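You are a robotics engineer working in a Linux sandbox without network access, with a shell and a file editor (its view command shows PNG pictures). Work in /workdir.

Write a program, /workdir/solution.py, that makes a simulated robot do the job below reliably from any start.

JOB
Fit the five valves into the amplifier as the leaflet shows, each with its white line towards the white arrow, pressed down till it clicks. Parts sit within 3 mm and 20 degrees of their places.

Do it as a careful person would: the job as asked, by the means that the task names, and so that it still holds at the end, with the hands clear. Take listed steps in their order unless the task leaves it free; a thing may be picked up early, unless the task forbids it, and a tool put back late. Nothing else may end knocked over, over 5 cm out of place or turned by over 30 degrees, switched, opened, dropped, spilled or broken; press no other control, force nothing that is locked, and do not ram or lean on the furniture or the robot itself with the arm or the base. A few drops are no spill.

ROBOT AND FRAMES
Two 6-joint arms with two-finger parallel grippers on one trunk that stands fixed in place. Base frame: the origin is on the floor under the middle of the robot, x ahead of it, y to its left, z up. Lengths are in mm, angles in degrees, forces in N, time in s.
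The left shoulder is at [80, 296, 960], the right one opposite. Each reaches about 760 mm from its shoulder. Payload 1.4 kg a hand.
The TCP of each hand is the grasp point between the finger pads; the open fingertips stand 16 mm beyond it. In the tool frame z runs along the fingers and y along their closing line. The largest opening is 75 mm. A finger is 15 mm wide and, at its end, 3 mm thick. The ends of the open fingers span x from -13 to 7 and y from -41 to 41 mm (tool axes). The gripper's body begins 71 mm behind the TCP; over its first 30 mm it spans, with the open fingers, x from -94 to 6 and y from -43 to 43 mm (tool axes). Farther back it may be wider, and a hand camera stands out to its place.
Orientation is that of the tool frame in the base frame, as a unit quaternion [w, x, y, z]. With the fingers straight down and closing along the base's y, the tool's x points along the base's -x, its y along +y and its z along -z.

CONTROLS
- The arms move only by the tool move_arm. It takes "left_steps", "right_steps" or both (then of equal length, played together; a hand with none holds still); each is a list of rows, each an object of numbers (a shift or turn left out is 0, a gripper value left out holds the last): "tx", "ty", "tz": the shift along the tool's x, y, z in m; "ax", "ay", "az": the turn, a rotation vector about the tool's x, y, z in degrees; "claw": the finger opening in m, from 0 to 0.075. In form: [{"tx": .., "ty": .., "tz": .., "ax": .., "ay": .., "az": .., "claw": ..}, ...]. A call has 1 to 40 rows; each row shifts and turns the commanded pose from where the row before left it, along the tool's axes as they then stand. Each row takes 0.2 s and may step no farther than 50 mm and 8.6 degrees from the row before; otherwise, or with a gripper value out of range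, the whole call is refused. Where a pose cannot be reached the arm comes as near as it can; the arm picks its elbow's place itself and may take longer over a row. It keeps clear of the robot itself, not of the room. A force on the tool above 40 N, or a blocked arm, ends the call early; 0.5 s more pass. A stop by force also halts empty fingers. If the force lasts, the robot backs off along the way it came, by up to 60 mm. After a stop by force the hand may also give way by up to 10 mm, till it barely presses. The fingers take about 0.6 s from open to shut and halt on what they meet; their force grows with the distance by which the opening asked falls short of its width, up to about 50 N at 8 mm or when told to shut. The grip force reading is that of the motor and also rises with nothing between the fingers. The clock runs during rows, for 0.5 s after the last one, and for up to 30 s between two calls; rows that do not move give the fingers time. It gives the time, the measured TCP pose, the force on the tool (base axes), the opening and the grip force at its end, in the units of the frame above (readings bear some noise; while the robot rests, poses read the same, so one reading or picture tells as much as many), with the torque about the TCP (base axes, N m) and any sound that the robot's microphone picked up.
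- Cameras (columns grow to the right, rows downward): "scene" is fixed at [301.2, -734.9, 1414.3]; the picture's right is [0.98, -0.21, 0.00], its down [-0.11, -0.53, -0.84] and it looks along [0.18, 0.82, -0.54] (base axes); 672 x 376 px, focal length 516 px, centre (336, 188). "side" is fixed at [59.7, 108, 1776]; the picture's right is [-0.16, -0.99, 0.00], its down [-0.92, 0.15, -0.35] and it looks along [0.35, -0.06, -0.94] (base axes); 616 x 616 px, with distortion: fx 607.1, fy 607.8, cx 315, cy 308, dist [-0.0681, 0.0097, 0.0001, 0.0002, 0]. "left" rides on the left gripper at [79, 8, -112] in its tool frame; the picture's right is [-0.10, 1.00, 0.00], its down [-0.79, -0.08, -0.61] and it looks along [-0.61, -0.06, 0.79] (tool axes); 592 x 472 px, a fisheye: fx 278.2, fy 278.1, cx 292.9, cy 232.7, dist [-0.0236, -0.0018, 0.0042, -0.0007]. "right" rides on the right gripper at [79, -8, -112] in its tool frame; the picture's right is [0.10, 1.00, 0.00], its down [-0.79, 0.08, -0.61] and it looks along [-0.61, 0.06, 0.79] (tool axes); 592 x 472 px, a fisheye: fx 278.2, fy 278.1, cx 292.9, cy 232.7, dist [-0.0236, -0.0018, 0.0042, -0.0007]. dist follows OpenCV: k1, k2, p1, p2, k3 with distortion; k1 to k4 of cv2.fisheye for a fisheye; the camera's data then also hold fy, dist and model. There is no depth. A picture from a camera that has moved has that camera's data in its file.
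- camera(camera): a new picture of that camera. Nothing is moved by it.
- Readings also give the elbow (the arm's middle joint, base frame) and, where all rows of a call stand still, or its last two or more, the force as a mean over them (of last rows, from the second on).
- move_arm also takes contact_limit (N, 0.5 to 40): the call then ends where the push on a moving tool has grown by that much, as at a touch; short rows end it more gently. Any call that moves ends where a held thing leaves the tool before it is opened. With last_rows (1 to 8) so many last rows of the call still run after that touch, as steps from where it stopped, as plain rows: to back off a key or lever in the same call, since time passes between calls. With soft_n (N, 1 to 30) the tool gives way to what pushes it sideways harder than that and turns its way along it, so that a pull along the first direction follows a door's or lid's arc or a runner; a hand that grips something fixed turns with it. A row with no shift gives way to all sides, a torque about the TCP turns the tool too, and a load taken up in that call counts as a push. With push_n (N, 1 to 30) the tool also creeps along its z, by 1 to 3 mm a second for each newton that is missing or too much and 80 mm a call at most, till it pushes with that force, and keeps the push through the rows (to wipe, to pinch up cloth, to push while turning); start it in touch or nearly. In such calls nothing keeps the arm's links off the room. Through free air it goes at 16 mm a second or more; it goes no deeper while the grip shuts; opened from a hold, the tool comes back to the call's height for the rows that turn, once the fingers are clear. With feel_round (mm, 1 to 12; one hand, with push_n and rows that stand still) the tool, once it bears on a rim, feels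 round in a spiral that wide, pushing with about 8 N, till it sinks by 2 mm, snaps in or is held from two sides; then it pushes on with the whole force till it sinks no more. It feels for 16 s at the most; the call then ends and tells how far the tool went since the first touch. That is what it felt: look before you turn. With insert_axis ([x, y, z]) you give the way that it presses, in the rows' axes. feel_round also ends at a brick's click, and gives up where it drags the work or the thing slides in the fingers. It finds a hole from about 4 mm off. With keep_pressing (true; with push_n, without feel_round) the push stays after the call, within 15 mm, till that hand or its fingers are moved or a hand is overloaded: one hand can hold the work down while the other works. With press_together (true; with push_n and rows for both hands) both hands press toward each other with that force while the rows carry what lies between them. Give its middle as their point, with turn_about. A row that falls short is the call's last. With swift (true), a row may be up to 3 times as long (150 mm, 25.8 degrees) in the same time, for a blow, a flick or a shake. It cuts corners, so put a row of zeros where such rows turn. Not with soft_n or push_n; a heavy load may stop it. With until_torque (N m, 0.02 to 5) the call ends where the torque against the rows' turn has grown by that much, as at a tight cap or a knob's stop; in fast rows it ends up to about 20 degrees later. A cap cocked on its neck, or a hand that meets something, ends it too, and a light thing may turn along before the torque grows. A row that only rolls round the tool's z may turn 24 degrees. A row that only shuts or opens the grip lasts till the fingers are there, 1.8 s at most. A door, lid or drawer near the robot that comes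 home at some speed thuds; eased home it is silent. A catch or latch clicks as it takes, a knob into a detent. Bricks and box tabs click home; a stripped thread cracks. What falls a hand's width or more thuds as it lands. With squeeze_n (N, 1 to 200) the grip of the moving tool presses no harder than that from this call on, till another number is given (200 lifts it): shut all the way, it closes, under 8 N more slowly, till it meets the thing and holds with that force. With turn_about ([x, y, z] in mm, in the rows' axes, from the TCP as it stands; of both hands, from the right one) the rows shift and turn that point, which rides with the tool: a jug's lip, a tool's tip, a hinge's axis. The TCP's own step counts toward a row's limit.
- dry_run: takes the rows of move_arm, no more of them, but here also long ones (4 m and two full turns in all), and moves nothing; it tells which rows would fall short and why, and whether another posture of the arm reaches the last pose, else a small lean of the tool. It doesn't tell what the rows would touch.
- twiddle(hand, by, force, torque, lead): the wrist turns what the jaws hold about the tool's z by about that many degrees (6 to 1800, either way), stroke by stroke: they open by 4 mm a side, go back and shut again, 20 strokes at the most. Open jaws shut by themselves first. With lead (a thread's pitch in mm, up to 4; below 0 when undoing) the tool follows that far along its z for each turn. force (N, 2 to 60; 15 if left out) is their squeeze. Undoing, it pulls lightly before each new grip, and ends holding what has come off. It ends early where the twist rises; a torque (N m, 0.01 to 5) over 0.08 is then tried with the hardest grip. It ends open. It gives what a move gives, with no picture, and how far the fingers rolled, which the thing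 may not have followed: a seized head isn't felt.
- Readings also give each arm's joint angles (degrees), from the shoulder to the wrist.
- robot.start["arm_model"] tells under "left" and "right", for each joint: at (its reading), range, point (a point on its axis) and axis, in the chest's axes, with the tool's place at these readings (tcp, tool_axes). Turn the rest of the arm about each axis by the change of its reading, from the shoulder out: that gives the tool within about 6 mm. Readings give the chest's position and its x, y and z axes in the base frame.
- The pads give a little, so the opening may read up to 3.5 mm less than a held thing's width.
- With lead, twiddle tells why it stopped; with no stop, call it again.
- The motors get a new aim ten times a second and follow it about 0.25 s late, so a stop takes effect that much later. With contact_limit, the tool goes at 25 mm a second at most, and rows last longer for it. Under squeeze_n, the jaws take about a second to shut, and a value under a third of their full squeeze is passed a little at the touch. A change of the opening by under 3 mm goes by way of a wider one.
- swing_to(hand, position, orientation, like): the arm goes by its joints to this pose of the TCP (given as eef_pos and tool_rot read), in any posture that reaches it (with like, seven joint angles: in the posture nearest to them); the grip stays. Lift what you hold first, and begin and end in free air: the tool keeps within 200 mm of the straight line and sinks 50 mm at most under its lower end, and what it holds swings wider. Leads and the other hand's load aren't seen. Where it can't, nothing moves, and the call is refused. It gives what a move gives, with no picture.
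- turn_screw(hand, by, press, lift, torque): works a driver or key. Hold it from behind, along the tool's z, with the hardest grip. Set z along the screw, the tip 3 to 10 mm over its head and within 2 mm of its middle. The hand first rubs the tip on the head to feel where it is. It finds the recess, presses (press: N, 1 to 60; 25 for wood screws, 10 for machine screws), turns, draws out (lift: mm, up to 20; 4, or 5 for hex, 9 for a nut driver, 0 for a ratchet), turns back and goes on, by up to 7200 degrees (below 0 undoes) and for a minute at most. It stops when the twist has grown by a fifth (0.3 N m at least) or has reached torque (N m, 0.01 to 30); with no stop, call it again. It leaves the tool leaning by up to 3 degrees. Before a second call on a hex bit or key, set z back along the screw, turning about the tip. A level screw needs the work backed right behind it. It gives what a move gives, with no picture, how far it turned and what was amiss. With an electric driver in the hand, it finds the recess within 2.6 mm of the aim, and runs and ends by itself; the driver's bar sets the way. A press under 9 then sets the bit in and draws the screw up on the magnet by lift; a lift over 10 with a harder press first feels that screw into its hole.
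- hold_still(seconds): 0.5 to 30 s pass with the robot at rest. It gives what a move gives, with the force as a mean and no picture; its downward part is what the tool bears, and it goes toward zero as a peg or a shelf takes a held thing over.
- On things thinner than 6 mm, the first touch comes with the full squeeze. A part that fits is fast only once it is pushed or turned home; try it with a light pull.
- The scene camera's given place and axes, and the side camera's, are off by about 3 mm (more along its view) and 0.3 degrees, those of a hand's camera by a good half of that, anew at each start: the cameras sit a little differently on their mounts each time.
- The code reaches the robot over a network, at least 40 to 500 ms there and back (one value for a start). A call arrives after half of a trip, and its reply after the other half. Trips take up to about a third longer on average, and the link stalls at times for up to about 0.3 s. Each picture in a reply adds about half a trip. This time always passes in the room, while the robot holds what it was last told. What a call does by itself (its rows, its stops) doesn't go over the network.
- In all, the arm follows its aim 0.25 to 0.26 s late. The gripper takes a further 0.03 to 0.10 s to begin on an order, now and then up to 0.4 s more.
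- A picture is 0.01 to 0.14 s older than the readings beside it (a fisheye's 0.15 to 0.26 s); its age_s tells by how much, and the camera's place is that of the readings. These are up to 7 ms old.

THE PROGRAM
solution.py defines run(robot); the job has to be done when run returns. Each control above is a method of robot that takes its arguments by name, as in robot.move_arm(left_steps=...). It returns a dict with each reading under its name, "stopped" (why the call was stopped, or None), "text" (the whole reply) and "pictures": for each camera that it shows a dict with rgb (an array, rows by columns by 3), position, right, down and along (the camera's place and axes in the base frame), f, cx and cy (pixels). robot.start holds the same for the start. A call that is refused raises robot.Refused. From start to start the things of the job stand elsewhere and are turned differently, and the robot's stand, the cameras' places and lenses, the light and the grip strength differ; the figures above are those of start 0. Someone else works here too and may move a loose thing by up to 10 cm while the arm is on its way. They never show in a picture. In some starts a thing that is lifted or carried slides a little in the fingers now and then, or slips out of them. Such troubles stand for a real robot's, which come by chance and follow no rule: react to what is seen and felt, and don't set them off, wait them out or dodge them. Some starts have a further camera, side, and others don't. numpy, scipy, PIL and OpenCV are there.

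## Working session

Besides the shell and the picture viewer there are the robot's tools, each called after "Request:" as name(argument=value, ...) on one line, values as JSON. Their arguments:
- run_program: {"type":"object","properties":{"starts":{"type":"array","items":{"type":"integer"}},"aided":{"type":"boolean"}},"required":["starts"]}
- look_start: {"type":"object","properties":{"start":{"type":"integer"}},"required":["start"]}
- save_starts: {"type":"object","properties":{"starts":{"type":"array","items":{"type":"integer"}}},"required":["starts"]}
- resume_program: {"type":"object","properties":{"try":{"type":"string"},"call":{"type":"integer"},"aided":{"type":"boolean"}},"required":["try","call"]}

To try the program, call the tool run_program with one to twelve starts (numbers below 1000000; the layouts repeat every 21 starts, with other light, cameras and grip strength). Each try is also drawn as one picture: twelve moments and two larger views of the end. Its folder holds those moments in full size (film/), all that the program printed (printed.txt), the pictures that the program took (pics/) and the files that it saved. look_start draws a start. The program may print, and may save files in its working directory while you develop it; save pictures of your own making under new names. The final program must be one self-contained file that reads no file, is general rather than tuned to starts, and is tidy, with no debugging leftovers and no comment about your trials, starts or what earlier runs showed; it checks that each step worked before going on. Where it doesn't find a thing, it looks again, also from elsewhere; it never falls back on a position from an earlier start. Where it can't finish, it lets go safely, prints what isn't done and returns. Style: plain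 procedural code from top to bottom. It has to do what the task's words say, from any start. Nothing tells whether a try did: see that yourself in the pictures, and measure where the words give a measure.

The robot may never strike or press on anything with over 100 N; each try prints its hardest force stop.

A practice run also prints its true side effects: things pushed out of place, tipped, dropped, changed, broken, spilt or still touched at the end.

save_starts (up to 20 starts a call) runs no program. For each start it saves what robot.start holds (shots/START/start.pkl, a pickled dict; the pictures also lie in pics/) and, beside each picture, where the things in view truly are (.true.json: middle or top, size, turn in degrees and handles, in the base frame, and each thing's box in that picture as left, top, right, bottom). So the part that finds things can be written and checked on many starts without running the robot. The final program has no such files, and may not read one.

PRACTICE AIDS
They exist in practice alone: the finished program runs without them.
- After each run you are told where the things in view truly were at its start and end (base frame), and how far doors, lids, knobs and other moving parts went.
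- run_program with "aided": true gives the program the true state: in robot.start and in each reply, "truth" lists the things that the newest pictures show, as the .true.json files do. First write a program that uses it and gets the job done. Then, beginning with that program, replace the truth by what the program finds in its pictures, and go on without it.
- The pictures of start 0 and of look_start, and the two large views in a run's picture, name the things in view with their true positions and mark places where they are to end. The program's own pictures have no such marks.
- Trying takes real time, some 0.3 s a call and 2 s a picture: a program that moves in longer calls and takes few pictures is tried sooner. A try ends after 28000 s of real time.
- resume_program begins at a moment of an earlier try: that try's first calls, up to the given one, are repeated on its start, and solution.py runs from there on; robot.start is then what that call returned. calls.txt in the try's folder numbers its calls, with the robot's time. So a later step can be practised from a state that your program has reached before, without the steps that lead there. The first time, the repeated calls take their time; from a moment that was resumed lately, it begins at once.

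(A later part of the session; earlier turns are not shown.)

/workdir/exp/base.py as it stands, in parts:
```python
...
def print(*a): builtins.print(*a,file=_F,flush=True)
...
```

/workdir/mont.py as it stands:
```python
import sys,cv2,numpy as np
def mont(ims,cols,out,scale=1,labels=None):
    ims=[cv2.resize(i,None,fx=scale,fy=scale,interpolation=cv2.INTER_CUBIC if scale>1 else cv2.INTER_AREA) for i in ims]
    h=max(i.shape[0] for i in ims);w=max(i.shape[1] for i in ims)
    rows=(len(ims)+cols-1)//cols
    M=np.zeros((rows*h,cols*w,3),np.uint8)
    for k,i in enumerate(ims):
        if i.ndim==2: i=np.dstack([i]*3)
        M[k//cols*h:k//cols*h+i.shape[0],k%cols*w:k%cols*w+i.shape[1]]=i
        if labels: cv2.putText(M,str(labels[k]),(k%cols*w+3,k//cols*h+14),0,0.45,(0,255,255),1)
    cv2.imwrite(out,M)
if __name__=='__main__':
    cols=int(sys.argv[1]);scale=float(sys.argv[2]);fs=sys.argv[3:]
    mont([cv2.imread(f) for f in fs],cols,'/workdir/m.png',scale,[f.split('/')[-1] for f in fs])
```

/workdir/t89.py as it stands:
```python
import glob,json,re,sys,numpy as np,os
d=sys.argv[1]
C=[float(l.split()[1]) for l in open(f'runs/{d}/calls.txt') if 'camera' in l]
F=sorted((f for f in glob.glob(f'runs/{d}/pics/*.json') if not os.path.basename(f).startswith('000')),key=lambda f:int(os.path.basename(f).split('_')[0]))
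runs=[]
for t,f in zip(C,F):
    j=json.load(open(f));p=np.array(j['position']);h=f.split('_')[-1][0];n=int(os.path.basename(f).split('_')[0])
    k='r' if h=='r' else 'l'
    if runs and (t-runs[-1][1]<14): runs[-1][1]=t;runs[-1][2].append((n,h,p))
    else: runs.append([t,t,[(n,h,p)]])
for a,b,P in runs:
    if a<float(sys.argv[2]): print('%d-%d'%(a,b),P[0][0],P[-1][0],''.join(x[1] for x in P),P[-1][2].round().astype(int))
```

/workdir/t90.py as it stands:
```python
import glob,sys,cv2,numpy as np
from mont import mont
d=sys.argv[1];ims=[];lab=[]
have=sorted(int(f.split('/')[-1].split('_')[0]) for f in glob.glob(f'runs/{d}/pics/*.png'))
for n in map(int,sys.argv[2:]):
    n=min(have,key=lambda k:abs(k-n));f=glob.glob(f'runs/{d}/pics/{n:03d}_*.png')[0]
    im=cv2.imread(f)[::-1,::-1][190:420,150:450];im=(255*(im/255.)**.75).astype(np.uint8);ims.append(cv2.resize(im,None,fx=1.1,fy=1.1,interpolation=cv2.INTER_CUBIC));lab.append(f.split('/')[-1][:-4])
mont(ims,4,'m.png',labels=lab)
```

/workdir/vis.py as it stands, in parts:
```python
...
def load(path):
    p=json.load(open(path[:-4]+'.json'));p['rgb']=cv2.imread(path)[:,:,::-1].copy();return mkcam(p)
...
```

Request:
run_program(starts=[276,277,278,279,280,281,282,283,284,285,291,294])

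```text
start 276: the program ran to its end; ended at 933 s after 571 calls; force stops 0; side effects: none; picture: runs/038_start276/film.png
truly, at the start (base frame, mm): small preamp valve middle [543.0, 177.0, 809.0], turned -58.0 degrees; small preamp valve middle [529.0, 287.0, 809.0], turned -113.0 degrees; brown based power valve middle [661.0, 334.0, 803.0], turned -7.0 degrees; brown based power valve middle [422.0, 190.0, 803.0], turned -114.0 degrees; tall rectifier valve middle [469.0, 311.0, 814.0], turned -15.0 degrees; mouse button middle [235.0, 666.0, 794.0], slid to -0.0 (shut 0.0, open 1.0); computer mouse middle [247.0, 643.0, 783.0], turned 8.0 degrees; forward arrow key middle [115.0, 614.0, 769.0], slid to -0.0 (shut 0.0, open 2.0); down arrow key middle [97.0, 613.0, 769.0], slid to -0.0 (shut 0.0, open 2.0); second shift key middle [107.0, 632.0, 770.0], slid to -0.0 (shut 0.0, open 2.0); scroll wheel middle [247.0, 679.0, 786.0], turned to 0.0 degrees (shut 0.0, open 360.0); back arrow key middle [79.0, 611.0, 769.0], slid to -0.0 (shut 0.0, open 2.0); enter key middle [101.0, 650.0, 772.0], slid to -0.0 (shut 0.0, open 2.0); up arrow key middle [82.0, 630.0, 770.0], slid to -0.0 (shut 0.0, open 2.0); menu key middle [60.0, 610.0, 769.0], slid to -0.0 (shut 0.0, open 2.0); hash key middle [106.0, 668.0, 773.0], slid to -0.0 (shut 0.0, open 2.0)
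truly, at the end (base frame, mm): small preamp valve middle [627.0, 0.0, 841.0], turned -93.0 degrees; small preamp valve middle [627.0, -42.0, 841.0], turned -89.0 degrees; brown based power valve middle [626.0, -144.0, 857.0], turned -90.0 degrees; brown based power valve middle [626.0, -92.0, 857.0], turned -92.0 degrees; tall rectifier valve middle [627.0, -197.0, 867.0], turned -91.0 degrees; computer mouse middle [247.0, 643.0, 783.0], turned 8.0 degrees; mouse button middle [235.0, 666.0, 794.0], slid to -0.0 (shut 0.0, open 1.0); scroll wheel middle [247.0, 679.0, 786.0], turned to 0.0 degrees (shut 0.0, open 360.0); second alt key middle [40.0, 608.0, 769.0], slid to -0.0 (shut 0.0, open 2.0); valve rack middle [581.0, 241.0, 774.0], turned -83.0 degrees; echo pedal footswitch middle [694.0, -435.0, 806.0], slid to -0.0 (shut 0.0, open 2.0); drive pedal footswitch middle [694.0, -315.0, 806.0], slid to -0.0 (shut 0.0, open 2.0)
truly, parts that move: mouse button slides from 0 (shut) to 1 (open) mm: -0 at the start, -0 to -0 on the way, -0 at the end; forward arrow key slides from 0 (shut) to 2 (open) mm: -0 at the start, -0 to -0 on the way, -0 at the end; down arrow key slides from 0 (shut) to 2 (open) mm: -0 at the start, -0 to -0 on the way, -0 at the end; second shift key slides from 0 (shut) to 2 (open) mm: -0 at the start, -0 to -0 on the way, -0 at the end; scroll wheel turns from 0 (shut) to 360 (open) degrees: 0 at the start, 0 to 0 on the way, 0 at the end; back arrow key slides from 0 (shut) to 2 (open) mm: -0 at the start, -0 to -0 on the way, -0 at the end; enter key slides from 0 (shut) to 2 (open) mm: -0 at the start, -0 to -0 on the way, -0 at the end; up arrow key slides from 0 (shut) to 2 (open) mm: -0 at the start, -0 to -0 on the way, -0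 at the end
All five valves have clicked home.

start 277: the program ran to its end; ended at 1017 s after 539 calls; force stops 0; side effects: none; picture: runs/038_start277/film.png
truly, at the start (base frame, mm): small preamp valve middle [383.0, 136.0, 809.0], turned -70.0 degrees; small preamp valve middle [392.0, 246.0, 809.0], turned -125.0 degrees; brown based power valve middle [387.0, 312.0, 803.0], turned -130.0 degrees; brown based power valve middle [548.0, 225.0, 803.0], turned -38.0 degrees; tall rectifier valve middle [533.0, 300.0, 814.0], turned -111.0 degrees; valve rack middle [432.0, 190.0, 774.0], turned -95.0 degrees; valve amplifier middle [550.0, -150.0, 815.0], turned -90.0 degrees; memory stick middle [595.0, 335.0, 764.0], turned 70.0 degrees; computer mouse middle [147.0, 593.0, 783.0], turned 8.0 degrees; mouse button middle [135.0, 616.0, 794.0], slid to -0.0 (shut 0.0, open 1.0); scroll wheel middle [147.0, 629.0, 786.0], turned to 0.0 degrees (shut 0.0, open 360.0)
truly, at the end (base frame, mm): small preamp valve middle [527.0, -50.0, 841.0], turned -89.0 degrees; small preamp valve middle [527.0, -92.0, 841.0], turned -91.0 degrees; brown based power valve middle [527.0, -194.0, 857.0], turned -89.0 degrees; brown based power valve middle [527.0, -142.0, 857.0], turned -89.0 degrees; tall rectifier valve middle [527.0, -247.0, 867.0], turned -91.0 degrees; computer mouse middle [147.0, 593.0, 783.0], turned 8.0 degrees; echo pedal footswitch middle [594.0, -485.0, 806.0], slid to -0.0 (shut 0.0, open 2.0); drive pedal footswitch middle [594.0, -365.0, 806.0], slid to -0.0 (shut 0.0, open 2.0); valve rack middle [432.0, 190.0, 774.0], turned -95.0 degrees; memory stick middle [595.0, 335.0, 764.0], turned 70.0 degrees;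 echo pedal middle [630.0, -485.0, 778.0], turned -90.0 degrees; drive pedal middle [630.0, -365.0, 778.0], turned -90.0 degrees; echo time knob middle [666.0, -468.0, 803.0], turned to 135.0 degrees (shut 0.0, open 270.0); drive tone knob middle [666.0, -382.0, 803.0], turned to 135.0 degrees (shut 0.0, open 270.0); echo mix knob middle [666.0, -502.0, 803.0], turned to 135.0 degrees (shut 0.0, open 270.0); drive gain knob middle [666.0, -348.0, 803.0], turned to 135.0 degrees (shut 0.0, open 270.0)
truly, parts that move: mouse button slides from 0 (shut) to 1 (open) mm: -0 at the start, -0 to -0 on the way, -0 at the end; scroll wheel turns from 0 (shut) to 360 (open) degrees: 0 at the start, 0 to 0 on the way, 0 at the end; drive pedal footswitch slides from 0 (shut) to 2 (open) mm: -0 at the start, -0 to -0 on the way, -0 at the end; drive gain knob turns from 0 (shut) to 270 (open) degrees: 135 at the start, 135 to 135 on the way, 135 at the end; drive tone knob turns from 0 (shut) to 270 (open) degrees: 135 at the start, 135 to 135 on the way, 135 at the end; echo pedal footswitch slides from 0 (shut) to 2 (open) mm: -0 at the start, -0 to -0 on the way, -0 at the end; echo time knob turns from 0 (shut) to 270 (open) degrees: 135 at the start, 135 to 135 on the way, 135 at the end; echo mix knob turns from 0 (shut) to 270 (open) degrees: 135 at the start, 135 to 135 on the way, 135 at the end
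All five valves have clicked home.

start 278: the program ran to its end; ended at 1024 s after 514 calls; force stops 0; side effects: none; picture: runs/038_start278/film.png
truly, at the start (base frame, mm): small preamp valve middle [399.0, 86.0, 809.0], turned -61.0 degrees; small preamp valve middle [392.0, 196.0, 809.0], turned -116.0 degrees; brown based power valve middle [359.0, 27.0, 803.0], turned -116.0 degrees; brown based power valve middle [558.0, 258.0, 804.0], turned -85.0 degrees; tall rectifier valve middle [575.0, 225.0, 780.0], turned 110.0 degrees; valve rack middle [441.0, 147.0, 774.0], turned -86.0 degrees; valve amplifier middle [550.0, -150.0, 815.0], turned -90.0 degrees; memory stick middle [595.0, 335.0, 764.0], turned 70.0 degrees; computer mouse middle [147.0, 593.0, 783.0], turned 8.0 degrees
truly, at the end (base frame, mm): small preamp valve middle [527.0, -50.0, 841.0], turned -89.0 degrees; small preamp valve middle [527.0, -92.0, 841.0], turned -87.0 degrees; brown based power valve middle [527.0, -142.0, 857.0], turned -89.0 degrees; brown based power valve middle [527.0, -194.0, 857.0], turned -90.0 degrees; tall rectifier valve middle [527.0, -247.0, 867.0], turned -89.0 degrees; computer mouse middle [147.0, 593.0, 783.0], turned 8.0 degrees; drive pedal footswitch middle [594.0, -365.0, 806.0], slid to -0.0 (shut 0.0, open 2.0); memory stick middle [595.0, 335.0, 764.0], turned 70.0 degrees; valve rack middle [441.0, 147.0, 774.0], turned -86.0 degrees; echo pedal middle [630.0, -485.0, 778.0], turned -90.0 degrees; drive pedal middle [630.0, -365.0, 778.0], turned -90.0 degrees; echo time knob middle [666.0, -468.0, 803.0], turned to 135.0 degrees (shut 0.0, open 270.0); drive tone knob middle [666.0, -382.0, 803.0],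 turned to 135.0 degrees (shut 0.0, open 270.0); echo mix knob middle [666.0, -502.0, 803.0], turned to 135.0 degrees (shut 0.0, open 270.0); drive gain knob middle [666.0, -348.0, 803.0], turned to 135.0 degrees (shut 0.0, open 270.0); guitar pick middle [680.0, 399.0, 760.0], turned 0.0 degrees
truly, parts that move: mouse button slides from 0 (shut) to 1 (open) mm: -0 at the start, -0 to -0 on the way, -0 at the end; scroll wheel turns from 0 (shut) to 360 (open) degrees: 0 at the start, 0 to 0 on the way, 0 at the end; drive pedal footswitch slides from 0 (shut) to 2 (open) mm: -0 at the start, -0 to -0 on the way, -0 at the end; drive gain knob turns from 0 (shut) to 270 (open) degrees: 135 at the start, 135 to 135 on the way, 135 at the end; drive tone knob turns from 0 (shut) to 270 (open) degrees: 135 at the start, 135 to 135 on the way, 135 at the end; echo pedal footswitch slides from 0 (shut) to 2 (open) mm: -0 at the start, -0 to -0 on the way, -0 at the end; echo time knob turns from 0 (shut) to 270 (open) degrees: 135 at the start, 135 to 135 on the way, 135 at the end; echo mix knob turns from 0 (shut) to 270 (open) degrees: 135 at the start, 135 to 135 on the way, 135 at the end
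All five valves have clicked home.

start 279: the program ran to its end; ended at 752 s after 470 calls; force stops 0; side effects: none; picture: runs/038_start279/film.png
truly, at the start (base frame, mm): small preamp valve middle [398.0, 205.0, 809.0], turned -69.0 degrees; small preamp valve middle [405.0, 315.0, 809.0], turned -124.0 degrees; brown based power valve middle [447.0, 374.0, 803.0], turned -111.0 degrees; brown based power valve middle [434.0, 82.0, 776.0], turned 178.0 degrees; tall rectifier valve middle [553.0, 310.0, 814.0], turned -152.0 degrees; drive pedal footswitch middle [644.0, -265.0, 806.0], slid to -0.0 (shut 0.0, open 2.0); echo pedal footswitch middle [644.0, -385.0, 806.0], slid to -0.0 (shut 0.0, open 2.0); drive pedal middle [680.0, -265.0, 778.0], turned -90.0 degrees; valve rack middle [446.0, 260.0, 774.0], turned -94.0 degrees; echo pedal middle [680.0, -385.0, 778.0], turned -90.0 degrees; drive tone knob middle [716.0, -282.0, 803.0], turned to 135.0 degrees (shut 0.0, open 270.0); drive gain knob middle [716.0, -248.0, 803.0], turned to 135.0 degrees (shut 0.0, open 270.0); valve amplifier middle [600.0, -50.0, 815.0], turned -90.0 degrees; echo time knob middle [716.0, -368.0, 803.0], turned to 135.0 degrees (shut 0.0, open 270.0); echo mix knob middle [716.0, -402.0, 803.0], turned to 135.0 degrees (shut 0.0, open 270.0); patch lead plug middle [749.0, -281.0, 778.0], turned -90.0 degrees
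truly, at the end (base frame, mm): small preamp valve middle [577.0, 50.0, 841.0], turned -89.0 degrees; small preamp valve middle [578.0, 8.0, 841.0], turned -92.0 degrees; brown based power valve middle [577.0, -42.0, 857.0], turned -91.0 degrees; brown based power valve middle [577.0, -94.0, 857.0], turned -89.0 degrees; tall rectifier valve middle [577.0, -147.0, 867.0], turned -89.0 degrees; valve rack middle [446.0, 260.0, 774.0], turned -94.0 degrees; computer mouse middle [197.0, 693.0, 783.0], turned 8.0 degrees; echo pedal footswitch middle [644.0, -385.0, 806.0], slid to -0.0 (shut 0.0, open 2.0); memory stick middle [645.0, 435.0, 764.0], turned 70.0 degrees; drive pedal footswitch middle [644.0, -265.0, 806.0], slid to -0.0 (shut 0.0, open 2.0); echo pedal middle [680.0, -385.0, 778.0], turned -90.0 degrees; forward arrow key middle [65.0, 664.0, 769.0], slid to -0.0 (shut 0.0, open 2.0); echo mix knob middle [716.0, -402.0, 803.0], turned to 135.0 degrees (shut 0.0, open 270.0); down arrow key middle [47.0, 663.0, 769.0], slid to -0.0 (shut 0.0, open 2.0); second shift key middle [57.0, 682.0, 770.0], slid to -0.0 (shut 0.0, open 2.0); echo time knob middle [716.0, -368.0, 803.0], turned to 135.0 degrees (shut 0.0, open 270.0)
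truly, parts that move: drive pedal footswitch slides from 0 (shut) to 2 (open) mm: -0 at the start, -0 to -0 on the way, -0 at the end; echo pedal footswitch slides from 0 (shut) to 2 (open) mm: -0 at the start, -0 to -0 on the way, -0 at the end; drive tone knob turns from 0 (shut) to 270 (open) degrees: 135 at the start, 135 to 135 on the way, 135 at the end; drive gain knob turns from 0 (shut) to 270 (open) degrees: 135 at the start, 135 to 135 on the way, 135 at the end; echo time knob turns from 0 (shut) to 270 (open) degrees: 135 at the start, 135 to 135 on the way, 135 at the end; echo mix knob turns from 0 (shut) to 270 (open) degrees: 135 at the start, 135 to 135 on the way, 135 at the end; mouse button slides from 0 (shut) to 1 (open) mm: -0 at the start, -0 to -0 on the way, -0 at the end; scroll wheel turns from 0 (shut) to 360 (open) degrees: 0 at the start, 0 to 0 on the way, 0 at the end
All five valves have clicked home.

start 280: the program ran to its end; ended at 907 s after 477 calls; force stops 0; side effects: none; picture: runs/038_start280/film.png
truly, at the start (base frame, mm): small preamp valve middle [397.0, 117.0, 809.0], turned -65.0 degrees; small preamp valve middle [397.0, 227.0, 809.0], turned -120.0 degrees; brown based power valve middle [326.0, 117.0, 803.0], turned -40.0 degrees; brown based power valve middle [388.0, 305.0, 803.0], turned 160.0 degrees; tall rectifier valve middle [563.0, 195.0, 814.0], turned -19.0 degrees; valve rack middle [442.0, 175.0, 774.0], turned -90.0 degrees; valve amplifier middle [550.0, -150.0, 815.0], turned -90.0 degrees; memory stick middle [595.0, 335.0, 764.0], turned 70.0 degrees; computer mouse middle [147.0, 593.0, 783.0], turned 8.0 degrees; mouse button middle [135.0, 616.0, 794.0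], slid to -0.0 (shut 0.0, open 1.0); scroll wheel middle [147.0, 629.0, 786.0], turned to 0.0 degrees (shut 0.0, open 360.0)
truly, at the end (base frame, mm): small preamp valve middle [526.0, -50.0, 841.0], turned -88.0 degrees; small preamp valve middle [527.0, -92.0, 841.0], turned -91.0 degrees; brown based power valve middle [526.0, -142.0, 857.0], turned -91.0 degrees; brown based power valve middle [527.0, -194.0, 857.0], turned -89.0 degrees; tall rectifier valve middle [527.0, -247.0, 867.0], turned -90.0 degrees; echo pedal footswitch middle [594.0, -485.0, 806.0], slid to -0.0 (shut 0.0, open 2.0); computer mouse middle [147.0, 593.0, 783.0], turned 8.0 degrees; drive pedal footswitch middle [594.0, -365.0, 806.0], slid to -0.0 (shut 0.0, open 2.0); memory stick middle [595.0, 335.0, 764.0], turned 70.0 degrees; valve rack middle [442.0, 175.0, 774.0], turned -90.0 degrees; echo pedal middle [630.0, -485.0, 778.0], turned -90.0 degrees; drive pedal middle [630.0, -365.0, 778.0], turned -90.0 degrees; echo time knob middle [666.0, -468.0, 803.0], turned to 135.0 degrees (shut 0.0, open 270.0); echo mix knob middle [666.0, -502.0, 803.0], turned to 135.0 degrees (shut 0.0, open 270.0); drive tone knob middle [666.0, -382.0, 803.0], turned to 135.0 degrees (shut 0.0, open 270.0); drive gain knob middle [666.0, -348.0, 803.0], turned to 135.0 degrees (shut 0.0, open 270.0)
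truly, parts that move: mouse button slides from 0 (shut) to 1 (open) mm: -0 at the start, -0 to -0 on the way, -0 at the end; scroll wheel turns from 0 (shut) to 360 (open) degrees: 0 at the start, 0 to 0 on the way, 0 at the end; drive pedal footswitch slides from 0 (shut) to 2 (open) mm: -0 at the start, -0 to -0 on the way, -0 at the end; drive gain knob turns from 0 (shut) to 270 (open) degrees: 135 at the start, 135 to 135 on the way, 135 at the end; drive tone knob turns from 0 (shut) to 270 (open) degrees: 135 at the start, 135 to 135 on the way, 135 at the end; echo pedal footswitch slides from 0 (shut) to 2 (open) mm: -0 at the start, -0 to -0 on the way, -0 at the end; echo time knob turns from 0 (shut) to 270 (open) degrees: 135 at the start, 135 to 135 on the way, 135 at the end; echo mix knob turns from 0 (shut) to 270 (open) degrees: 135 at the start, 135 to 135 on the way, 135 at the end
All five valves have clicked home.

start 281: the program ran to its end; ended at 863 s after 507 calls; force stops 0; side effects: none; picture: runs/038_start281/film.png
truly, at the start (base frame, mm): small preamp valve middle [402.0, 69.0, 809.0], turned -77.0 degrees; small preamp valve middle [426.0, 177.0, 809.0], turned -132.0 degrees; brown based power valve middle [540.0, 248.0, 803.0], turned -97.0 degrees; brown based power valve middle [318.0, 122.0, 803.0], turned 122.0 degrees; tall rectifier valve middle [322.0, 54.0, 814.0], turned 71.0 degrees; computer mouse middle [147.0, 593.0, 783.0], turned 8.0 degrees; mouse button middle [135.0, 616.0, 794.0], slid to -0.0 (shut 0.0, open 1.0); scroll wheel middle [147.0, 629.0, 786.0], turned to 0.0 degrees (shut 0.0, open 360.0); forward arrow key middle [15.0, 564.0, 769.0], slid to -0.0 (shut 0.0,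 open 2.0); second shift key middle [7.0, 582.0, 770.0], slid to -0.0 (shut 0.0, open 2.0); down arrow key middle [-3.0, 563.0, 769.0], slid to -0.0 (shut 0.0, open 2.0); enter key middle [1.0, 600.0, 772.0], slid to -0.0 (shut 0.0, open 2.0); hash key middle [6.0, 618.0, 773.0], slid to -0.0 (shut 0.0, open 2.0); valve rack middle [459.0, 116.0, 774.0], turned -102.0 degrees; back arrow key middle [-21.0, 561.0, 769.0], slid to -0.0 (shut 0.0, open 2.0); up arrow key middle [-18.0, 580.0, 770.0], slid to -0.0 (shut 0.0, open 2.0)
truly, at the end (base frame, mm): small preamp valve middle [528.0, -50.0, 842.0], turned -90.0 degrees; small preamp valve middle [527.0, -92.0, 841.0], turned -90.0 degrees; brown based power valve middle [526.0, -194.0, 857.0], turned -89.0 degrees; brown based power valve middle [526.0, -142.0, 857.0], turned -90.0 degrees; tall rectifier valve middle [527.0, -247.0, 867.0], turned -91.0 degrees; computer mouse middle [147.0, 593.0, 783.0], turned 8.0 degrees; echo pedal footswitch middle [594.0, -485.0, 806.0], slid to -0.0 (shut 0.0, open 2.0); drive pedal footswitch middle [594.0, -365.0, 806.0], slid to -0.0 (shut 0.0, open 2.0); memory stick middle [595.0, 335.0, 764.0], turned 70.0 degrees; echo pedal middle [630.0, -485.0, 778.0], turned -90.0 degrees; drive pedal middle [630.0, -365.0, 778.0], turned -90.0 degrees; echo time knob middle [666.0, -468.0, 803.0], turned to 135.0 degrees (shut 0.0, open 270.0); drive tone knob middle [666.0, -382.0, 803.0], turned to 135.0 degrees (shut 0.0, open 270.0); echo mix knob middle [666.0, -502.0, 803.0], turned to 135.0 degrees (shut 0.0, open 270.0); drive gain knob middle [666.0, -348.0, 803.0], turned to 135.0 degrees (shut 0.0, open 270.0); forward arrow key middle [15.0, 564.0, 769.0],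 slid to -0.0 (shut 0.0, open 2.0)
truly, parts that move: mouse button slides from 0 (shut) to 1 (open) mm: -0 at the start, -0 to -0 on the way, -0 at the end; scroll wheel turns from 0 (shut) to 360 (open) degrees: 0 at the start, 0 to 0 on the way, 0 at the end; forward arrow key slides from 0 (shut) to 2 (open) mm: -0 at the start, -0 to -0 on the way, -0 at the end; second shift key slides from 0 (shut) to 2 (open) mm: -0 at the start, -0 to -0 on the way, -0 at the end; down arrow key slides from 0 (shut) to 2 (open) mm: -0 at the start, -0 to -0 on the way, -0 at the end; enter key slides from 0 (shut) to 2 (open) mm: -0 at the start, -0 to -0 on the way, -0 at the end; hash key slides from 0 (shut) to 2 (open) mm: -0 at the start, -0 to -0 on the way, -0 at the end; back arrow key slides from 0 (shut) to 2 (open) mm: -0 at the start, -0 to -0 on the way, -0 at the end
All five valves have clicked home.

start 282: the program ran to its end; ended at 679 s after 397 calls; force stops 0; side effects: none; picture: runs/038_start282/film.png
truly, at the start (base frame, mm): small preamp valve middle [383.0, 177.0, 809.0], turned -65.0 degrees; small preamp valve middle [384.0, 287.0, 809.0], turned -120.0 degrees; brown based power valve middle [494.0, 83.0, 803.0], turned -116.0 degrees; brown based power valve middle [316.0, 266.0, 803.0], turned -172.0 degrees; tall rectifier valve middle [534.0, 299.0, 814.0], turned -70.0 degrees; valve rack middle [428.0, 234.0, 774.0], turned -90.0 degrees; valve amplifier middle [550.0, -100.0, 815.0], turned -90.0 degrees; memory stick middle [595.0, 385.0, 764.0], turned 70.0 degrees; computer mouse middle [147.0, 643.0, 783.0], turned 8.0 degrees
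truly, at the end (base frame, mm): small preamp valve middle [527.0, 0.0, 841.0], turned -90.0 degrees; small preamp valve middle [527.0, -42.0, 841.0], turned -91.0 degrees; brown based power valve middle [526.0, -92.0, 857.0], turned -90.0 degrees; brown based power valve middle [526.0, -144.0, 857.0], turned -89.0 degrees; tall rectifier valve middle [527.0, -197.0, 867.0], turned -90.0 degrees; valve rack middle [428.0, 234.0, 774.0], turned -90.0 degrees; echo pedal footswitch middle [594.0, -435.0, 806.0], slid to -0.0 (shut 0.0, open 2.0); drive pedal footswitch middle [594.0, -315.0, 806.0], slid to -0.0 (shut 0.0, open 2.0); memory stick middle [595.0, 385.0, 764.0], turned 70.0 degrees; computer mouse middle [147.0, 643.0, 783.0], turned 8.0 degrees; echo pedal middle [630.0, -435.0, 778.0], turned -90.0 degrees; echo mix knob middle [666.0, -452.0, 803.0], turned to 135.0 degrees (shut 0.0, open 270.0); echo time knob middle [666.0, -418.0, 803.0], turned to 135.0 degrees (shut 0.0, open 270.0); drive pedal middle [630.0, -315.0, 778.0], turned -90.0 degrees; drive tone knob middle [666.0, -332.0, 803.0], turned to 135.0 degrees (shut 0.0, open 270.0); drive gain knob middle [666.0, -298.0, 803.0], turned to 135.0 degrees (shut 0.0, open 270.0)
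truly, parts that move: mouse button slides from 0 (shut) to 1 (open) mm: -0 at the start, -0 to -0 on the way, -0 at the end; scroll wheel turns from 0 (shut) to 360 (open) degrees: 0 at the start, 0 to 0 on the way, 0 at the end; drive pedal footswitch slides from 0 (shut) to 2 (open) mm: -0 at the start, -0 to -0 on the way, -0 at the end; drive gain knob turns from 0 (shut) to 270 (open) degrees: 135 at the start, 135 to 135 on the way, 135 at the end; drive tone knob turns from 0 (shut) to 270 (open) degrees: 135 at the start, 135 to 135 on the way, 135 at the end; echo pedal footswitch slides from 0 (shut) to 2 (open) mm: -0 at the start, -0 to -0 on the way, -0 at the end; echo time knob turns from 0 (shut) to 270 (open) degrees: 135 at the start, 135 to 135 on the way, 135 at the end; echo mix knob turns from 0 (shut) to 270 (open) degrees: 135 at the start, 135 to 135 on the way, 135 at the end
All five valves have clicked home.

start 283: the program ran to its end; ended at 867 s after 514 calls; force stops 0; side effects: none; picture: runs/038_start283/film.png
truly, at the start (base frame, mm): small preamp valve middle [487.0, 109.0, 809.0], turned -65.0 degrees; small preamp valve middle [488.0, 219.0, 809.0], turned -120.0 degrees; brown based power valve middle [517.0, 303.0, 803.0], turned 164.0 degrees; brown based power valve middle [412.0, 213.0, 803.0], turned -167.0 degrees; tall rectifier valve middle [651.0, 217.0, 814.0], turned -40.0 degrees; valve rack middle [532.0, 167.0, 774.0], turned -90.0 degrees; computer mouse middle [247.0, 593.0, 783.0], turned 8.0 degrees; mouse button middle [235.0, 616.0, 794.0], slid to -0.0 (shut 0.0, open 1.0); forward arrow key middle [115.0, 564.0, 769.0], slid to -0.0 (shut 0.0, open 2.0); down arrow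 key middle [97.0, 563.0, 769.0], slid to -0.0 (shut 0.0, open 2.0); scroll wheel middle [247.0, 629.0, 786.0], turned to 0.0 degrees (shut 0.0, open 360.0); back arrow key middle [79.0, 561.0, 769.0], slid to -0.0 (shut 0.0, open 2.0); second shift key middle [107.0, 582.0, 770.0], slid to -0.0 (shut 0.0, open 2.0); menu key middle [60.0, 560.0, 769.0], slid to -0.0 (shut 0.0, open 2.0); up arrow key middle [82.0, 580.0, 770.0], slid to -0.0 (shut 0.0, open 2.0)
truly, at the end (base frame, mm): small preamp valve middle [626.0, -50.0, 841.0], turned -86.0 degrees; small preamp valve middle [627.0, -92.0, 841.0], turned -91.0 degrees; brown based power valve middle [627.0, -194.0, 857.0], turned -89.0 degrees; brown based power valve middle [627.0, -142.0, 857.0], turned -89.0 degrees; tall rectifier valve middle [627.0, -247.0, 867.0], turned -90.0 degrees; computer mouse middle [247.0, 593.0, 783.0], turned 8.0 degrees; mouse button middle [235.0, 616.0, 794.0], slid to -0.0 (shut 0.0, open 1.0); forward arrow key middle [115.0, 564.0, 769.0], slid to -0.0 (shut 0.0, open 2.0); second shift key middle [107.0, 582.0, 770.0], slid to -0.0 (shut 0.0, open 2.0); down arrow key middle [97.0, 563.0, 769.0], slid to -0.0 (shut 0.0, open 2.0); enter key middle [101.0, 600.0, 772.0], slid to -0.0 (shut 0.0, open 2.0); back arrow key middle [79.0, 561.0, 769.0], slid to -0.0 (shut 0.0, open 2.0); hash key middle [106.0, 618.0, 773.0], slid to -0.0 (shut 0.0, open 2.0); up arrow key middle [82.0, 580.0, 770.0], slid to -0.0 (shut 0.0, open 2.0); menu key middle [60.0, 560.0, 769.0], slid to -0.0 (shut 0.0, open 2.0); backspace key middle [100.0, 636.0, 774.0], slid to -0.0 (shut 0.0, open 2.0)
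truly, parts that move: mouse button slides from 0 (shut) to 1 (open) mm: -0 at the start, -0 to -0 on the way, -0 at the end; forward arrow key slides from 0 (shut) to 2 (open) mm: -0 at the start, -0 to -0 on the way, -0 at the end; down arrow key slides from 0 (shut) to 2 (open) mm: -0 at the start, -0 to -0 on the way, -0 at the end; scroll wheel turns from 0 (shut) to 360 (open) degrees: 0 at the start, 0 to 0 on the way, 0 at the end; back arrow key slides from 0 (shut) to 2 (open) mm: -0 at the start, -0 to -0 on the way, -0 at the end; second shift key slides from 0 (shut) to 2 (open) mm: -0 at the start, -0 to -0 on the way, -0 at the end; menu key slides from 0 (shut) to 2 (open) mm: -0 at the start, -0 to -0 on the way, -0 at the end; up arrow key slides from 0 (shut) to 2 (open) mm: -0 at the start, -0 to -0 on the way, -0 at the end
All five valves have clicked home.

start 284: the program ran to its end; ended at 987 s after 508 calls; force stops 0; side effects: none; picture: runs/038_start284/film.png
truly, at the start (base frame, mm): small preamp valve middle [497.0, 117.0, 809.0], turned -65.0 degrees; small preamp valve middle [497.0, 227.0, 809.0], turned -120.0 degrees; brown based power valve middle [644.0, 84.0, 803.0], turned -15.0 degrees; brown based power valve middle [515.0, 294.0, 803.0], turned 3.0 degrees; tall rectifier valve middle [424.0, 149.0, 814.0], turned 50.0 degrees; valve rack middle [542.0, 175.0, 774.0], turned -90.0 degrees; computer mouse middle [247.0, 593.0, 783.0], turned 8.0 degrees; mouse button middle [235.0, 616.0, 794.0], slid to -0.0 (shut 0.0, open 1.0); forward arrow key middle [115.0, 564.0, 769.0], slid to -0.0 (shut 0.0, open 2.0); scroll wheel middle [247.0, 629.0, 786.0], turned to 0.0 degrees (shut 0.0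, open 360.0); down arrow key middle [97.0, 563.0, 769.0], slid to -0.0 (shut 0.0, open 2.0); second shift key middle [107.0, 582.0, 770.0], slid to -0.0 (shut 0.0, open 2.0)
truly, at the end (base frame, mm): small preamp valve middle [626.0, -50.0, 841.0], turned -86.0 degrees; small preamp valve middle [626.0, -92.0, 841.0], turned -86.0 degrees; brown based power valve middle [626.0, -142.0, 857.0], turned -89.0 degrees; brown based power valve middle [626.0, -195.0, 857.0], turned -89.0 degrees; tall rectifier valve middle [629.0, -247.0, 867.0], turned -90.0 degrees; computer mouse middle [247.0, 593.0, 783.0], turned 8.0 degrees; forward arrow key middle [115.0, 564.0, 769.0], slid to -0.0 (shut 0.0, open 2.0); second shift key middle [107.0, 582.0, 770.0], slid to -0.0 (shut 0.0, open 2.0); down arrow key middle [97.0, 563.0, 769.0], slid to -0.0 (shut 0.0, open 2.0); enter key middle [101.0, 600.0, 772.0], slid to -0.0 (shut 0.0, open 2.0); back arrow key middle [79.0, 561.0, 769.0], slid to -0.0 (shut 0.0, open 2.0); hash key middle [106.0, 618.0, 773.0], slid to -0.0 (shut 0.0, open 2.0); up arrow key middle [82.0, 580.0, 770.0], slid to -0.0 (shut 0.0, open 2.0); menu key middle [60.0, 560.0, 769.0], slid to -0.0 (shut 0.0, open 2.0); backspace key middle [100.0, 636.0, 774.0], slid to -0.0 (shut 0.0, open 2.0); slash key middle [63.0, 578.0, 770.0], slid to -0.0 (shut 0.0, open 2.0)
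truly, parts that move: mouse button slides from 0 (shut) to 1 (open) mm: -0 at the start, -0 to -0 on the way, -0 at the end; forward arrow key slides from 0 (shut) to 2 (open) mm: -0 at the start, -0 to -0 on the way, -0 at the end; scroll wheel turns from 0 (shut) to 360 (open) degrees: 0 at the start, 0 to 0 on the way, 0 at the end; down arrow key slides from 0 (shut) to 2 (open) mm: -0 at the start, -0 to -0 on the way, -0 at the end; second shift key slides from 0 (shut) to 2 (open) mm: -0 at the start, -0 to -0 on the way, -0 at the end; enter key slides from 0 (shut) to 2 (open) mm: -0 at the start, -0 to -0 on the way, -0 at the end; hash key slides from 0 (shut) to 2 (open) mm: -0 at the start, -0 to -0 on the way, -0 at the end; backspace key slides from 0 (shut) to 2 (open) mm: -0 at the start, -0 to -0 on the way, -0 at the end
All five valves have clicked home.

start 285: the program ran to its end; ended at 823 s after 487 calls; force stops 0; side effects: none; picture: runs/038_start285/film.png
truly, at the start (base frame, mm): small preamp valve middle [357.0, 106.0, 809.0], turned -63.0 degrees; small preamp valve middle [353.0, 216.0, 809.0], turned -118.0 degrees; brown based power valve middle [561.0, 160.0, 803.0], turned 61.0 degrees; brown based power valve middle [490.0, 269.0, 803.0], turned 0.0 degrees; tall rectifier valve middle [416.0, 53.0, 814.0], turned 50.0 degrees; valve rack middle [400.0, 166.0, 774.0], turned -88.0 degrees; valve amplifier middle [550.0, -150.0, 815.0], turned -90.0 degrees; memory stick middle [595.0, 335.0, 764.0], turned 70.0 degrees; computer mouse middle [147.0, 593.0, 783.0], turned 8.0 degrees; mouse button middle [135.0, 616.0, 794.0], slid to -0.0 (shut 0.0, open 1.0); scroll wheel middle [147.0, 629.0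, 786.0], turned to 0.0 degrees (shut 0.0, open 360.0)
truly, at the end (base frame, mm): small preamp valve middle [527.0, -50.0, 841.0], turned -89.0 degrees; small preamp valve middle [527.0, -92.0, 841.0], turned -87.0 degrees; brown based power valve middle [526.0, -142.0, 857.0], turned -89.0 degrees; brown based power valve middle [526.0, -194.0, 857.0], turned -90.0 degrees; tall rectifier valve middle [526.0, -247.0, 867.0], turned -90.0 degrees; computer mouse middle [147.0, 593.0, 783.0], turned 8.0 degrees; drive pedal footswitch middle [594.0, -365.0, 806.0], slid to -0.0 (shut 0.0, open 2.0); valve rack middle [400.0, 166.0, 774.0], turned -88.0 degrees; memory stick middle [595.0, 335.0, 764.0], turned 70.0 degrees; echo pedal middle [630.0, -485.0, 778.0], turned -90.0 degrees; drive pedal middle [630.0, -365.0, 778.0], turned -90.0 degrees; echo time knob middle [666.0, -468.0, 803.0], turned to 135.0 degrees (shut 0.0, open 270.0); echo mix knob middle [666.0, -502.0, 803.0], turned to 135.0 degrees (shut 0.0, open 270.0); drive tone knob middle [666.0, -382.0, 803.0], turned to 135.0 degrees (shut 0.0, open 270.0); forward arrow key middle [15.0, 564.0, 769.0], slid to -0.0 (shut 0.0, open 2.0); drive gain knob middle [666.0, -348.0, 803.0], turned to 135.0 degrees (shut 0.0, open 270.0)
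truly, parts that move: mouse button slides from 0 (shut) to 1 (open) mm: -0 at the start, -0 to -0 on the way, -0 at the end; scroll wheel turns from 0 (shut) to 360 (open) degrees: 0 at the start, 0 to 0 on the way, 0 at the end; forward arrow key slides from 0 (shut) to 2 (open) mm: -0 at the start, -0 to -0 on the way, -0 at the end; drive pedal footswitch slides from 0 (shut) to 2 (open) mm: -0 at the start, -0 to -0 on the way, -0 at the end; drive gain knob turns from 0 (shut) to 270 (open) degrees: 135 at the start, 135 to 135 on the way, 135 at the end; drive tone knob turns from 0 (shut) to 270 (open) degrees: 135 at the start, 135 to 135 on the way, 135 at the end; echo pedal footswitch slides from 0 (shut) to 2 (open) mm: -0 at the start, -0 to -0 on the way, -0 at the end; echo time knob turns from 0 (shut) to 270 (open) degrees: 135 at the start, 135 to 135 on the way, 135 at the end
All five valves have clicked home.

start 291: the program ran to its end; ended at 1484 s after 810 calls; force stops 0; side effects: none; picture: runs/038_start291/film.png
truly, at the start (base frame, mm): small preamp valve middle [474.0, 148.0, 809.0], turned -76.0 degrees; small preamp valve middle [494.0, 256.0, 809.0], turned -131.0 degrees; brown based power valve middle [488.0, 318.0, 804.0], turned 48.0 degrees; brown based power valve middle [593.0, 64.0, 803.0], turned 34.0 degrees; tall rectifier valve middle [481.0, 39.0, 814.0], turned 129.0 degrees; mouse button middle [235.0, 616.0, 794.0], slid to -0.0 (shut 0.0, open 1.0); computer mouse middle [247.0, 593.0, 783.0], turned 8.0 degrees; scroll wheel middle [247.0, 629.0, 786.0], turned to 0.0 degrees (shut 0.0, open 360.0); forward arrow key middle [115.0, 564.0, 769.0], slid to -0.0 (shut 0.0, open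 2.0); second shift key middle [107.0, 582.0, 770.0], slid to -0.0 (shut 0.0, open 2.0); down arrow key middle [97.0, 563.0, 769.0], slid to -0.0 (shut 0.0, open 2.0); enter key middle [101.0, 600.0, 772.0], slid to -0.0 (shut 0.0, open 2.0); back arrow key middle [79.0, 561.0, 769.0], slid to -0.0 (shut 0.0, open 2.0); hash key middle [106.0, 618.0, 773.0], slid to -0.0 (shut 0.0, open 2.0); up arrow key middle [82.0, 580.0, 770.0], slid to -0.0 (shut 0.0, open 2.0); menu key middle [60.0, 560.0, 769.0], slid to -0.0 (shut 0.0, open 2.0)
truly, at the end (base frame, mm): small preamp valve middle [627.0, -50.0, 841.0], turned -91.0 degrees; small preamp valve middle [627.0, -92.0, 841.0], turned -89.0 degrees; brown based power valve middle [627.0, -194.0, 857.0], turned -89.0 degrees; brown based power valve middle [627.0, -142.0, 857.0], turned -90.0 degrees; tall rectifier valve middle [627.0, -247.0, 867.0], turned -88.0 degrees; computer mouse middle [247.0, 593.0, 783.0], turned 8.0 degrees; forward arrow key middle [115.0, 564.0, 769.0], slid to -0.0 (shut 0.0, open 2.0); second shift key middle [107.0, 582.0, 770.0], slid to -0.0 (shut 0.0, open 2.0); down arrow key middle [97.0, 563.0, 769.0], slid to -0.0 (shut 0.0, open 2.0); enter key middle [101.0, 600.0, 772.0], slid to -0.0 (shut 0.0, open 2.0); back arrow key middle [79.0, 561.0, 769.0], slid to -0.0 (shut 0.0, open 2.0); hash key middle [106.0, 618.0, 773.0], slid to -0.0 (shut 0.0, open 2.0); up arrow key middle [82.0, 580.0, 770.0], slid to -0.0 (shut 0.0, open 2.0); backspace key middle [100.0, 636.0, 774.0], slid to -0.0 (shut 0.0, open 2.0); close bracket key middle [83.0, 617.0, 773.0], slid to -0.0 (shut 0.0, open 2.0); slash key middle [63.0, 578.0, 770.0], slid to -0.0 (shut 0.0, open 2.0)
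truly, parts that move: mouse button slides from 0 (shut) to 1 (open) mm: -0 at the start, -0 to -0 on the way, -0 at the end; scroll wheel turns from 0 (shut) to 360 (open) degrees: 0 at the start, 0 to 0 on the way, 0 at the end; forward arrow key slides from 0 (shut) to 2 (open) mm: -0 at the start, -0 to -0 on the way, -0 at the end; second shift key slides from 0 (shut) to 2 (open) mm: -0 at the start, -0 to -0 on the way, -0 at the end; down arrow key slides from 0 (shut) to 2 (open) mm: -0 at the start, -0 to -0 on the way, -0 at the end; enter key slides from 0 (shut) to 2 (open) mm: -0 at the start, -0 to -0 on the way, -0 at the end; back arrow key slides from 0 (shut) to 2 (open) mm: -0 at the start, -0 to -0 on the way, -0 at the end; hash key slides from 0 (shut) to 2 (open) mm: -0 at the start, -0 to -0 on the way, -0 at the end
All five valves have clicked home.

start 294: the program ran to its end; ended at 1157 s after 582 calls; force stops 0; side effects: none; picture: runs/038_start294/film.png
truly, at the start (base frame, mm): small preamp valve middle [401.0, 137.0, 809.0], turned -61.0 degrees; small preamp valve middle [394.0, 247.0, 809.0], turned -116.0 degrees; brown based power valve middle [315.0, 124.0, 803.0], turned 92.0 degrees; brown based power valve middle [598.0, 198.0, 776.0], turned 101.0 degrees; tall rectifier valve middle [344.0, 37.0, 814.0], turned 103.0 degrees; valve rack middle [443.0, 198.0, 774.0], turned -86.0 degrees; memory stick middle [595.0, 335.0, 764.0], turned 70.0 degrees; valve amplifier middle [550.0, -150.0, 815.0], turned -90.0 degrees
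truly, at the end (base frame, mm): small preamp valve middle [526.0, -50.0, 841.0], turned -89.0 degrees; small preamp valve middle [527.0, -92.0, 841.0], turned -90.0 degrees; brown based power valve middle [527.0, -142.0, 857.0], turned -90.0 degrees; brown based power valve middle [527.0, -194.0, 857.0], turned -90.0 degrees; tall rectifier valve middle [528.0, -247.0, 867.0], turned -90.0 degrees; echo pedal footswitch middle [594.0, -485.0, 806.0], slid to -0.0 (shut 0.0, open 2.0); drive pedal footswitch middle [594.0, -365.0, 806.0], slid to -0.0 (shut 0.0, open 2.0); computer mouse middle [147.0, 593.0, 783.0], turned 8.0 degrees; valve rack middle [443.0, 198.0, 774.0], turned -86.0 degrees; memory stick middle [595.0, 335.0, 764.0], turned 70.0 degrees; echo pedal middle [630.0, -485.0, 778.0], turned -90.0 degrees; drive pedal middle [630.0, -365.0, 778.0], turned -90.0 degrees; echo time knob middle [666.0, -468.0, 803.0], turned to 135.0 degrees (shut 0.0, open 270.0); drive tone knob middle [666.0, -382.0, 803.0], turned to 135.0 degrees (shut 0.0, open 270.0); echo mix knob middle [666.0, -502.0, 803.0], turned to 135.0 degrees (shut 0.0, open 270.0); drive gain knob middle [666.0, -348.0, 803.0], turned to 135.0 degrees (shut 0.0, open 270.0)
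truly, parts that move: mouse button slides from 0 (shut) to 1 (open) mm: -0 at the start, -0 to -0 on the way, -0 at the end; scroll wheel turns from 0 (shut) to 360 (open) degrees: 0 at the start, 0 to 0 on the way, 0 at the end; second shift key slides from 0 (shut) to 2 (open) mm: -0 at the start, -0 to -0 on the way, -0 at the end; enter key slides from 0 (shut) to 2 (open) mm: -0 at the start, -0 to -0 on the way, -0 at the end; drive pedal footswitch slides from 0 (shut) to 2 (open) mm: -0 at the start, -0 to -0 on the way, -0 at the end; drive gain knob turns from 0 (shut) to 270 (open) degrees: 135 at the start, 135 to 135 on the way, 135 at the end; drive tone knob turns from 0 (shut) to 270 (open) degrees: 135 at the start, 135 to 135 on the way, 135 at the end; echo pedal footswitch slides from 0 (shut) to 2 (open) mm: -0 at the start, -0 to -0 on the way, -0 at the end
All five valves have clicked home.
```

```bash
cd /workdir; for s in 276 277 278 279 280 281 282 283 284 285 294; do echo -n "$s: "; python3 t89.py 038_start$s 3000 | awk '{n=length($4); h=($4 ~ /lrlr/)?"I":""; printf "%s%s%d ", substr($4,1,1), h, n}'; echo; done; python3 - <<'E'
import glob,json,os,numpy as np
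for d in sorted(glob.glob('/workdir/runs/038_*')):
    C=[float(l.split()[1]) for l in open(d+'/calls.txt') if 'camera' in l]
    F=sorted((f for f in glob.glob(d+'/pics/*.json') if not os.path.basename(f).startswith('000')),key=lambda f:int(os.path.basename(f).split('_')[0]))
    H=[int(t) for t,f in zip(C,F) if json.load(open(f))['position'][2]>1035]
    print(d[-3:],len(C),len(F),'survey-height pictures at',H, 'swings',open(d+'/calls.txt').read().count('swing'))
E
python3 t89.py 038_start291 3000
```

```text
276: r11 lI13 l9 rI17 r2 r7 lI12 l10 r6 lI76 l11 r7 lI12 
277: r3 l7 r1 l1 rI13 r2 r6 r1 l1 r1 l7 rI19 r10 rI24 r6 lI24 r7 lI14 
278: r3 l7 r1 l2 r8 r5 lI13 r6 lI9 r2 r6 lI22 r6 lI19 r1 l12 r9 lI12 
279: r11 l6 rI12 lI30 rI12 l8 l8 r8 lI12 l13 rI18 
280: r3 l7 r1 l2 rI13 r1 l8 rI16 r2 r6 lI31 r6 lI30 r6 lI10 
281: r11 l2 r8 rI25 rI16 r13 rI24 r6 lI20 r6 lI11 
282: r3 l7 r1 lI14 lI16 rI28 r6 lI18 r6 lI16 
283: r11 l1 rI13 r11 rI16 r8 rI22 l12 r11 lI12 l9 r7 lI12 
284: r3 l8 l1 rI13 r1 l8 r6 lI15 r1 l8 r6 lI14 l11 r6 lI12 l8 r6 lI16 
285: r11 l1 rI23 r5 lI23 rI27 r6 lI20 r10 r6 lI12 
294: r3 l7 r1 l2 rI15 r10 r6 lI9 r12 r8 lI22 r13 r9 lI23 r9 lI12 
276 193 193 survey-height pictures at [57, 62, 75] swings 6
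277 147 147 survey-height pictures at [50, 54, 59, 65, 79, 242, 247, 252, 258, 272] swings 0
278 143 143 survey-height pictures at [55, 59, 65, 71, 86] swings 0
279 138 138 survey-height pictures at [47, 50, 55, 60, 73] swings 4
280 142 142 survey-height pictures at [52, 57, 62, 68, 82] swings 0
281 142 142 survey-height pictures at [47, 50, 55, 60, 74] swings 0
282 115 115 survey-height pictures at [48, 52, 56, 62, 76] swings 2
283 145 145 survey-height pictures at [55, 59, 72] swings 6
284 143 143 survey-height pictures at [64, 70, 84] swings 6
285 144 144 survey-height pictures at [48, 52, 56, 61, 75] swings 0
291 222 222 survey-height pictures at [56, 61, 74, 980, 985, 997, 1023, 1041, 1095, 1101, 1113, 1192, 1197, 1210, 1235, 1253] swings 6
294 161 161 survey-height pictures at [55, 60, 65, 72, 87] swings 0
7-18 6 14 rrr [ 429 -119  988]
33-74 21 50 lllllllr [ 285 -196 1055]
98-98 58 58 l [321 213 943]
115-164 65 104 rrrrrrlrlrlrlrl [502 208 960]
179-232 115 149 rlllllllll [357 -48 867]
270-316 171 205 rrrrrrlrlrlrl [454 138 961]
330-388 215 251 rllllllllll [407 -30 870]
422-464 269 296 rrrrrrrrr [ 491 -282  894]
478-527 302 343 lrlrlrlrlrlrlrlrlrlr [ 491 -144  954]
542-596 351 385 lllllllllll [355 -52 881]
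631-657 403 420 rrrrrr [ 451 -192  905]
673-777 426 497 lrlrlrlrlrlrllllllllllll [451  66 885]
811-867 515 549 rrrrrrrrrrr [ 438 -104  898]
895-920 566 584 rrrrrr [ 363 -274  905]
937-937 589 589 l [424 -34 930]
959-997 598 618 rllllr [ 285 -196 1056]
1014-1054 624 647 llllrrrr [ 385 -380  984]
1068-1072 653 656 ll [332   3 983]
1088-1144 659 691 llllrrrrll [388 135 982]
1172-1210 698 718 rllllr [ 286 -198 1058]
1227-1265 723 747 llllrrrr [ 389 -382  988]
1279-1283 752 755 ll [333   4 984]
1307-1358 760 793 rrrrrrrrrrr [ 397 -199  848]
1385-1411 811 829 rrrrrr [ 390 -130  896]
1427-1467 834 866 lrlrlrlrlrlrlr [ 515 -330  971]
```

```bash
cd /workdir && python3 t90.py 038_start291 566 578 581 584 589 598 618 640 644 688 691 760 775 793 811 829 && cp m.png m_291.png; python3 t89.py 038_start277 420; python3 t89.py 038_start276 3000 | sed -n 7,10p
```

```text
8-20 6 14 rrr [ 325 -110  987]
35-65 22 45 lllllll [ 160   44 1055]
79-79 52 52 r [ 183 -188 1056]
105-105 60 60 l [232 215 946]
123-172 67 102 rrrrrrlrlrlrl [473 226 966]
187-200 113 119 rl [246 276 962]
217-258 125 148 rrllll [ 157   45 1055]
272-272 154 154 r [ 181 -192 1054]
298-298 160 160 l [247 279 966]
314-314 166 166 r [320  77 927]
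336-363 174 193 lllllll [318 -32 861]
402-467 214 261 rrrrrrrrlrlrlrlrlrl [369 144 963]
392-426 252 279 lrlrlrlrlrlr [ 528 -188  944]
441-489 287 318 llllllllll [439  46 865]
525-550 337 355 rrrrrr [ 368 -142  893]
565-729 361 506 lrlrlrlrlrlrlrlrlrlrlrlrlrlrlrlrlrlrlrlrlrlrlrlrlrlrlrlrlrlrlrlrlrlrlrlrlrlr [ 498 -172  970]
```

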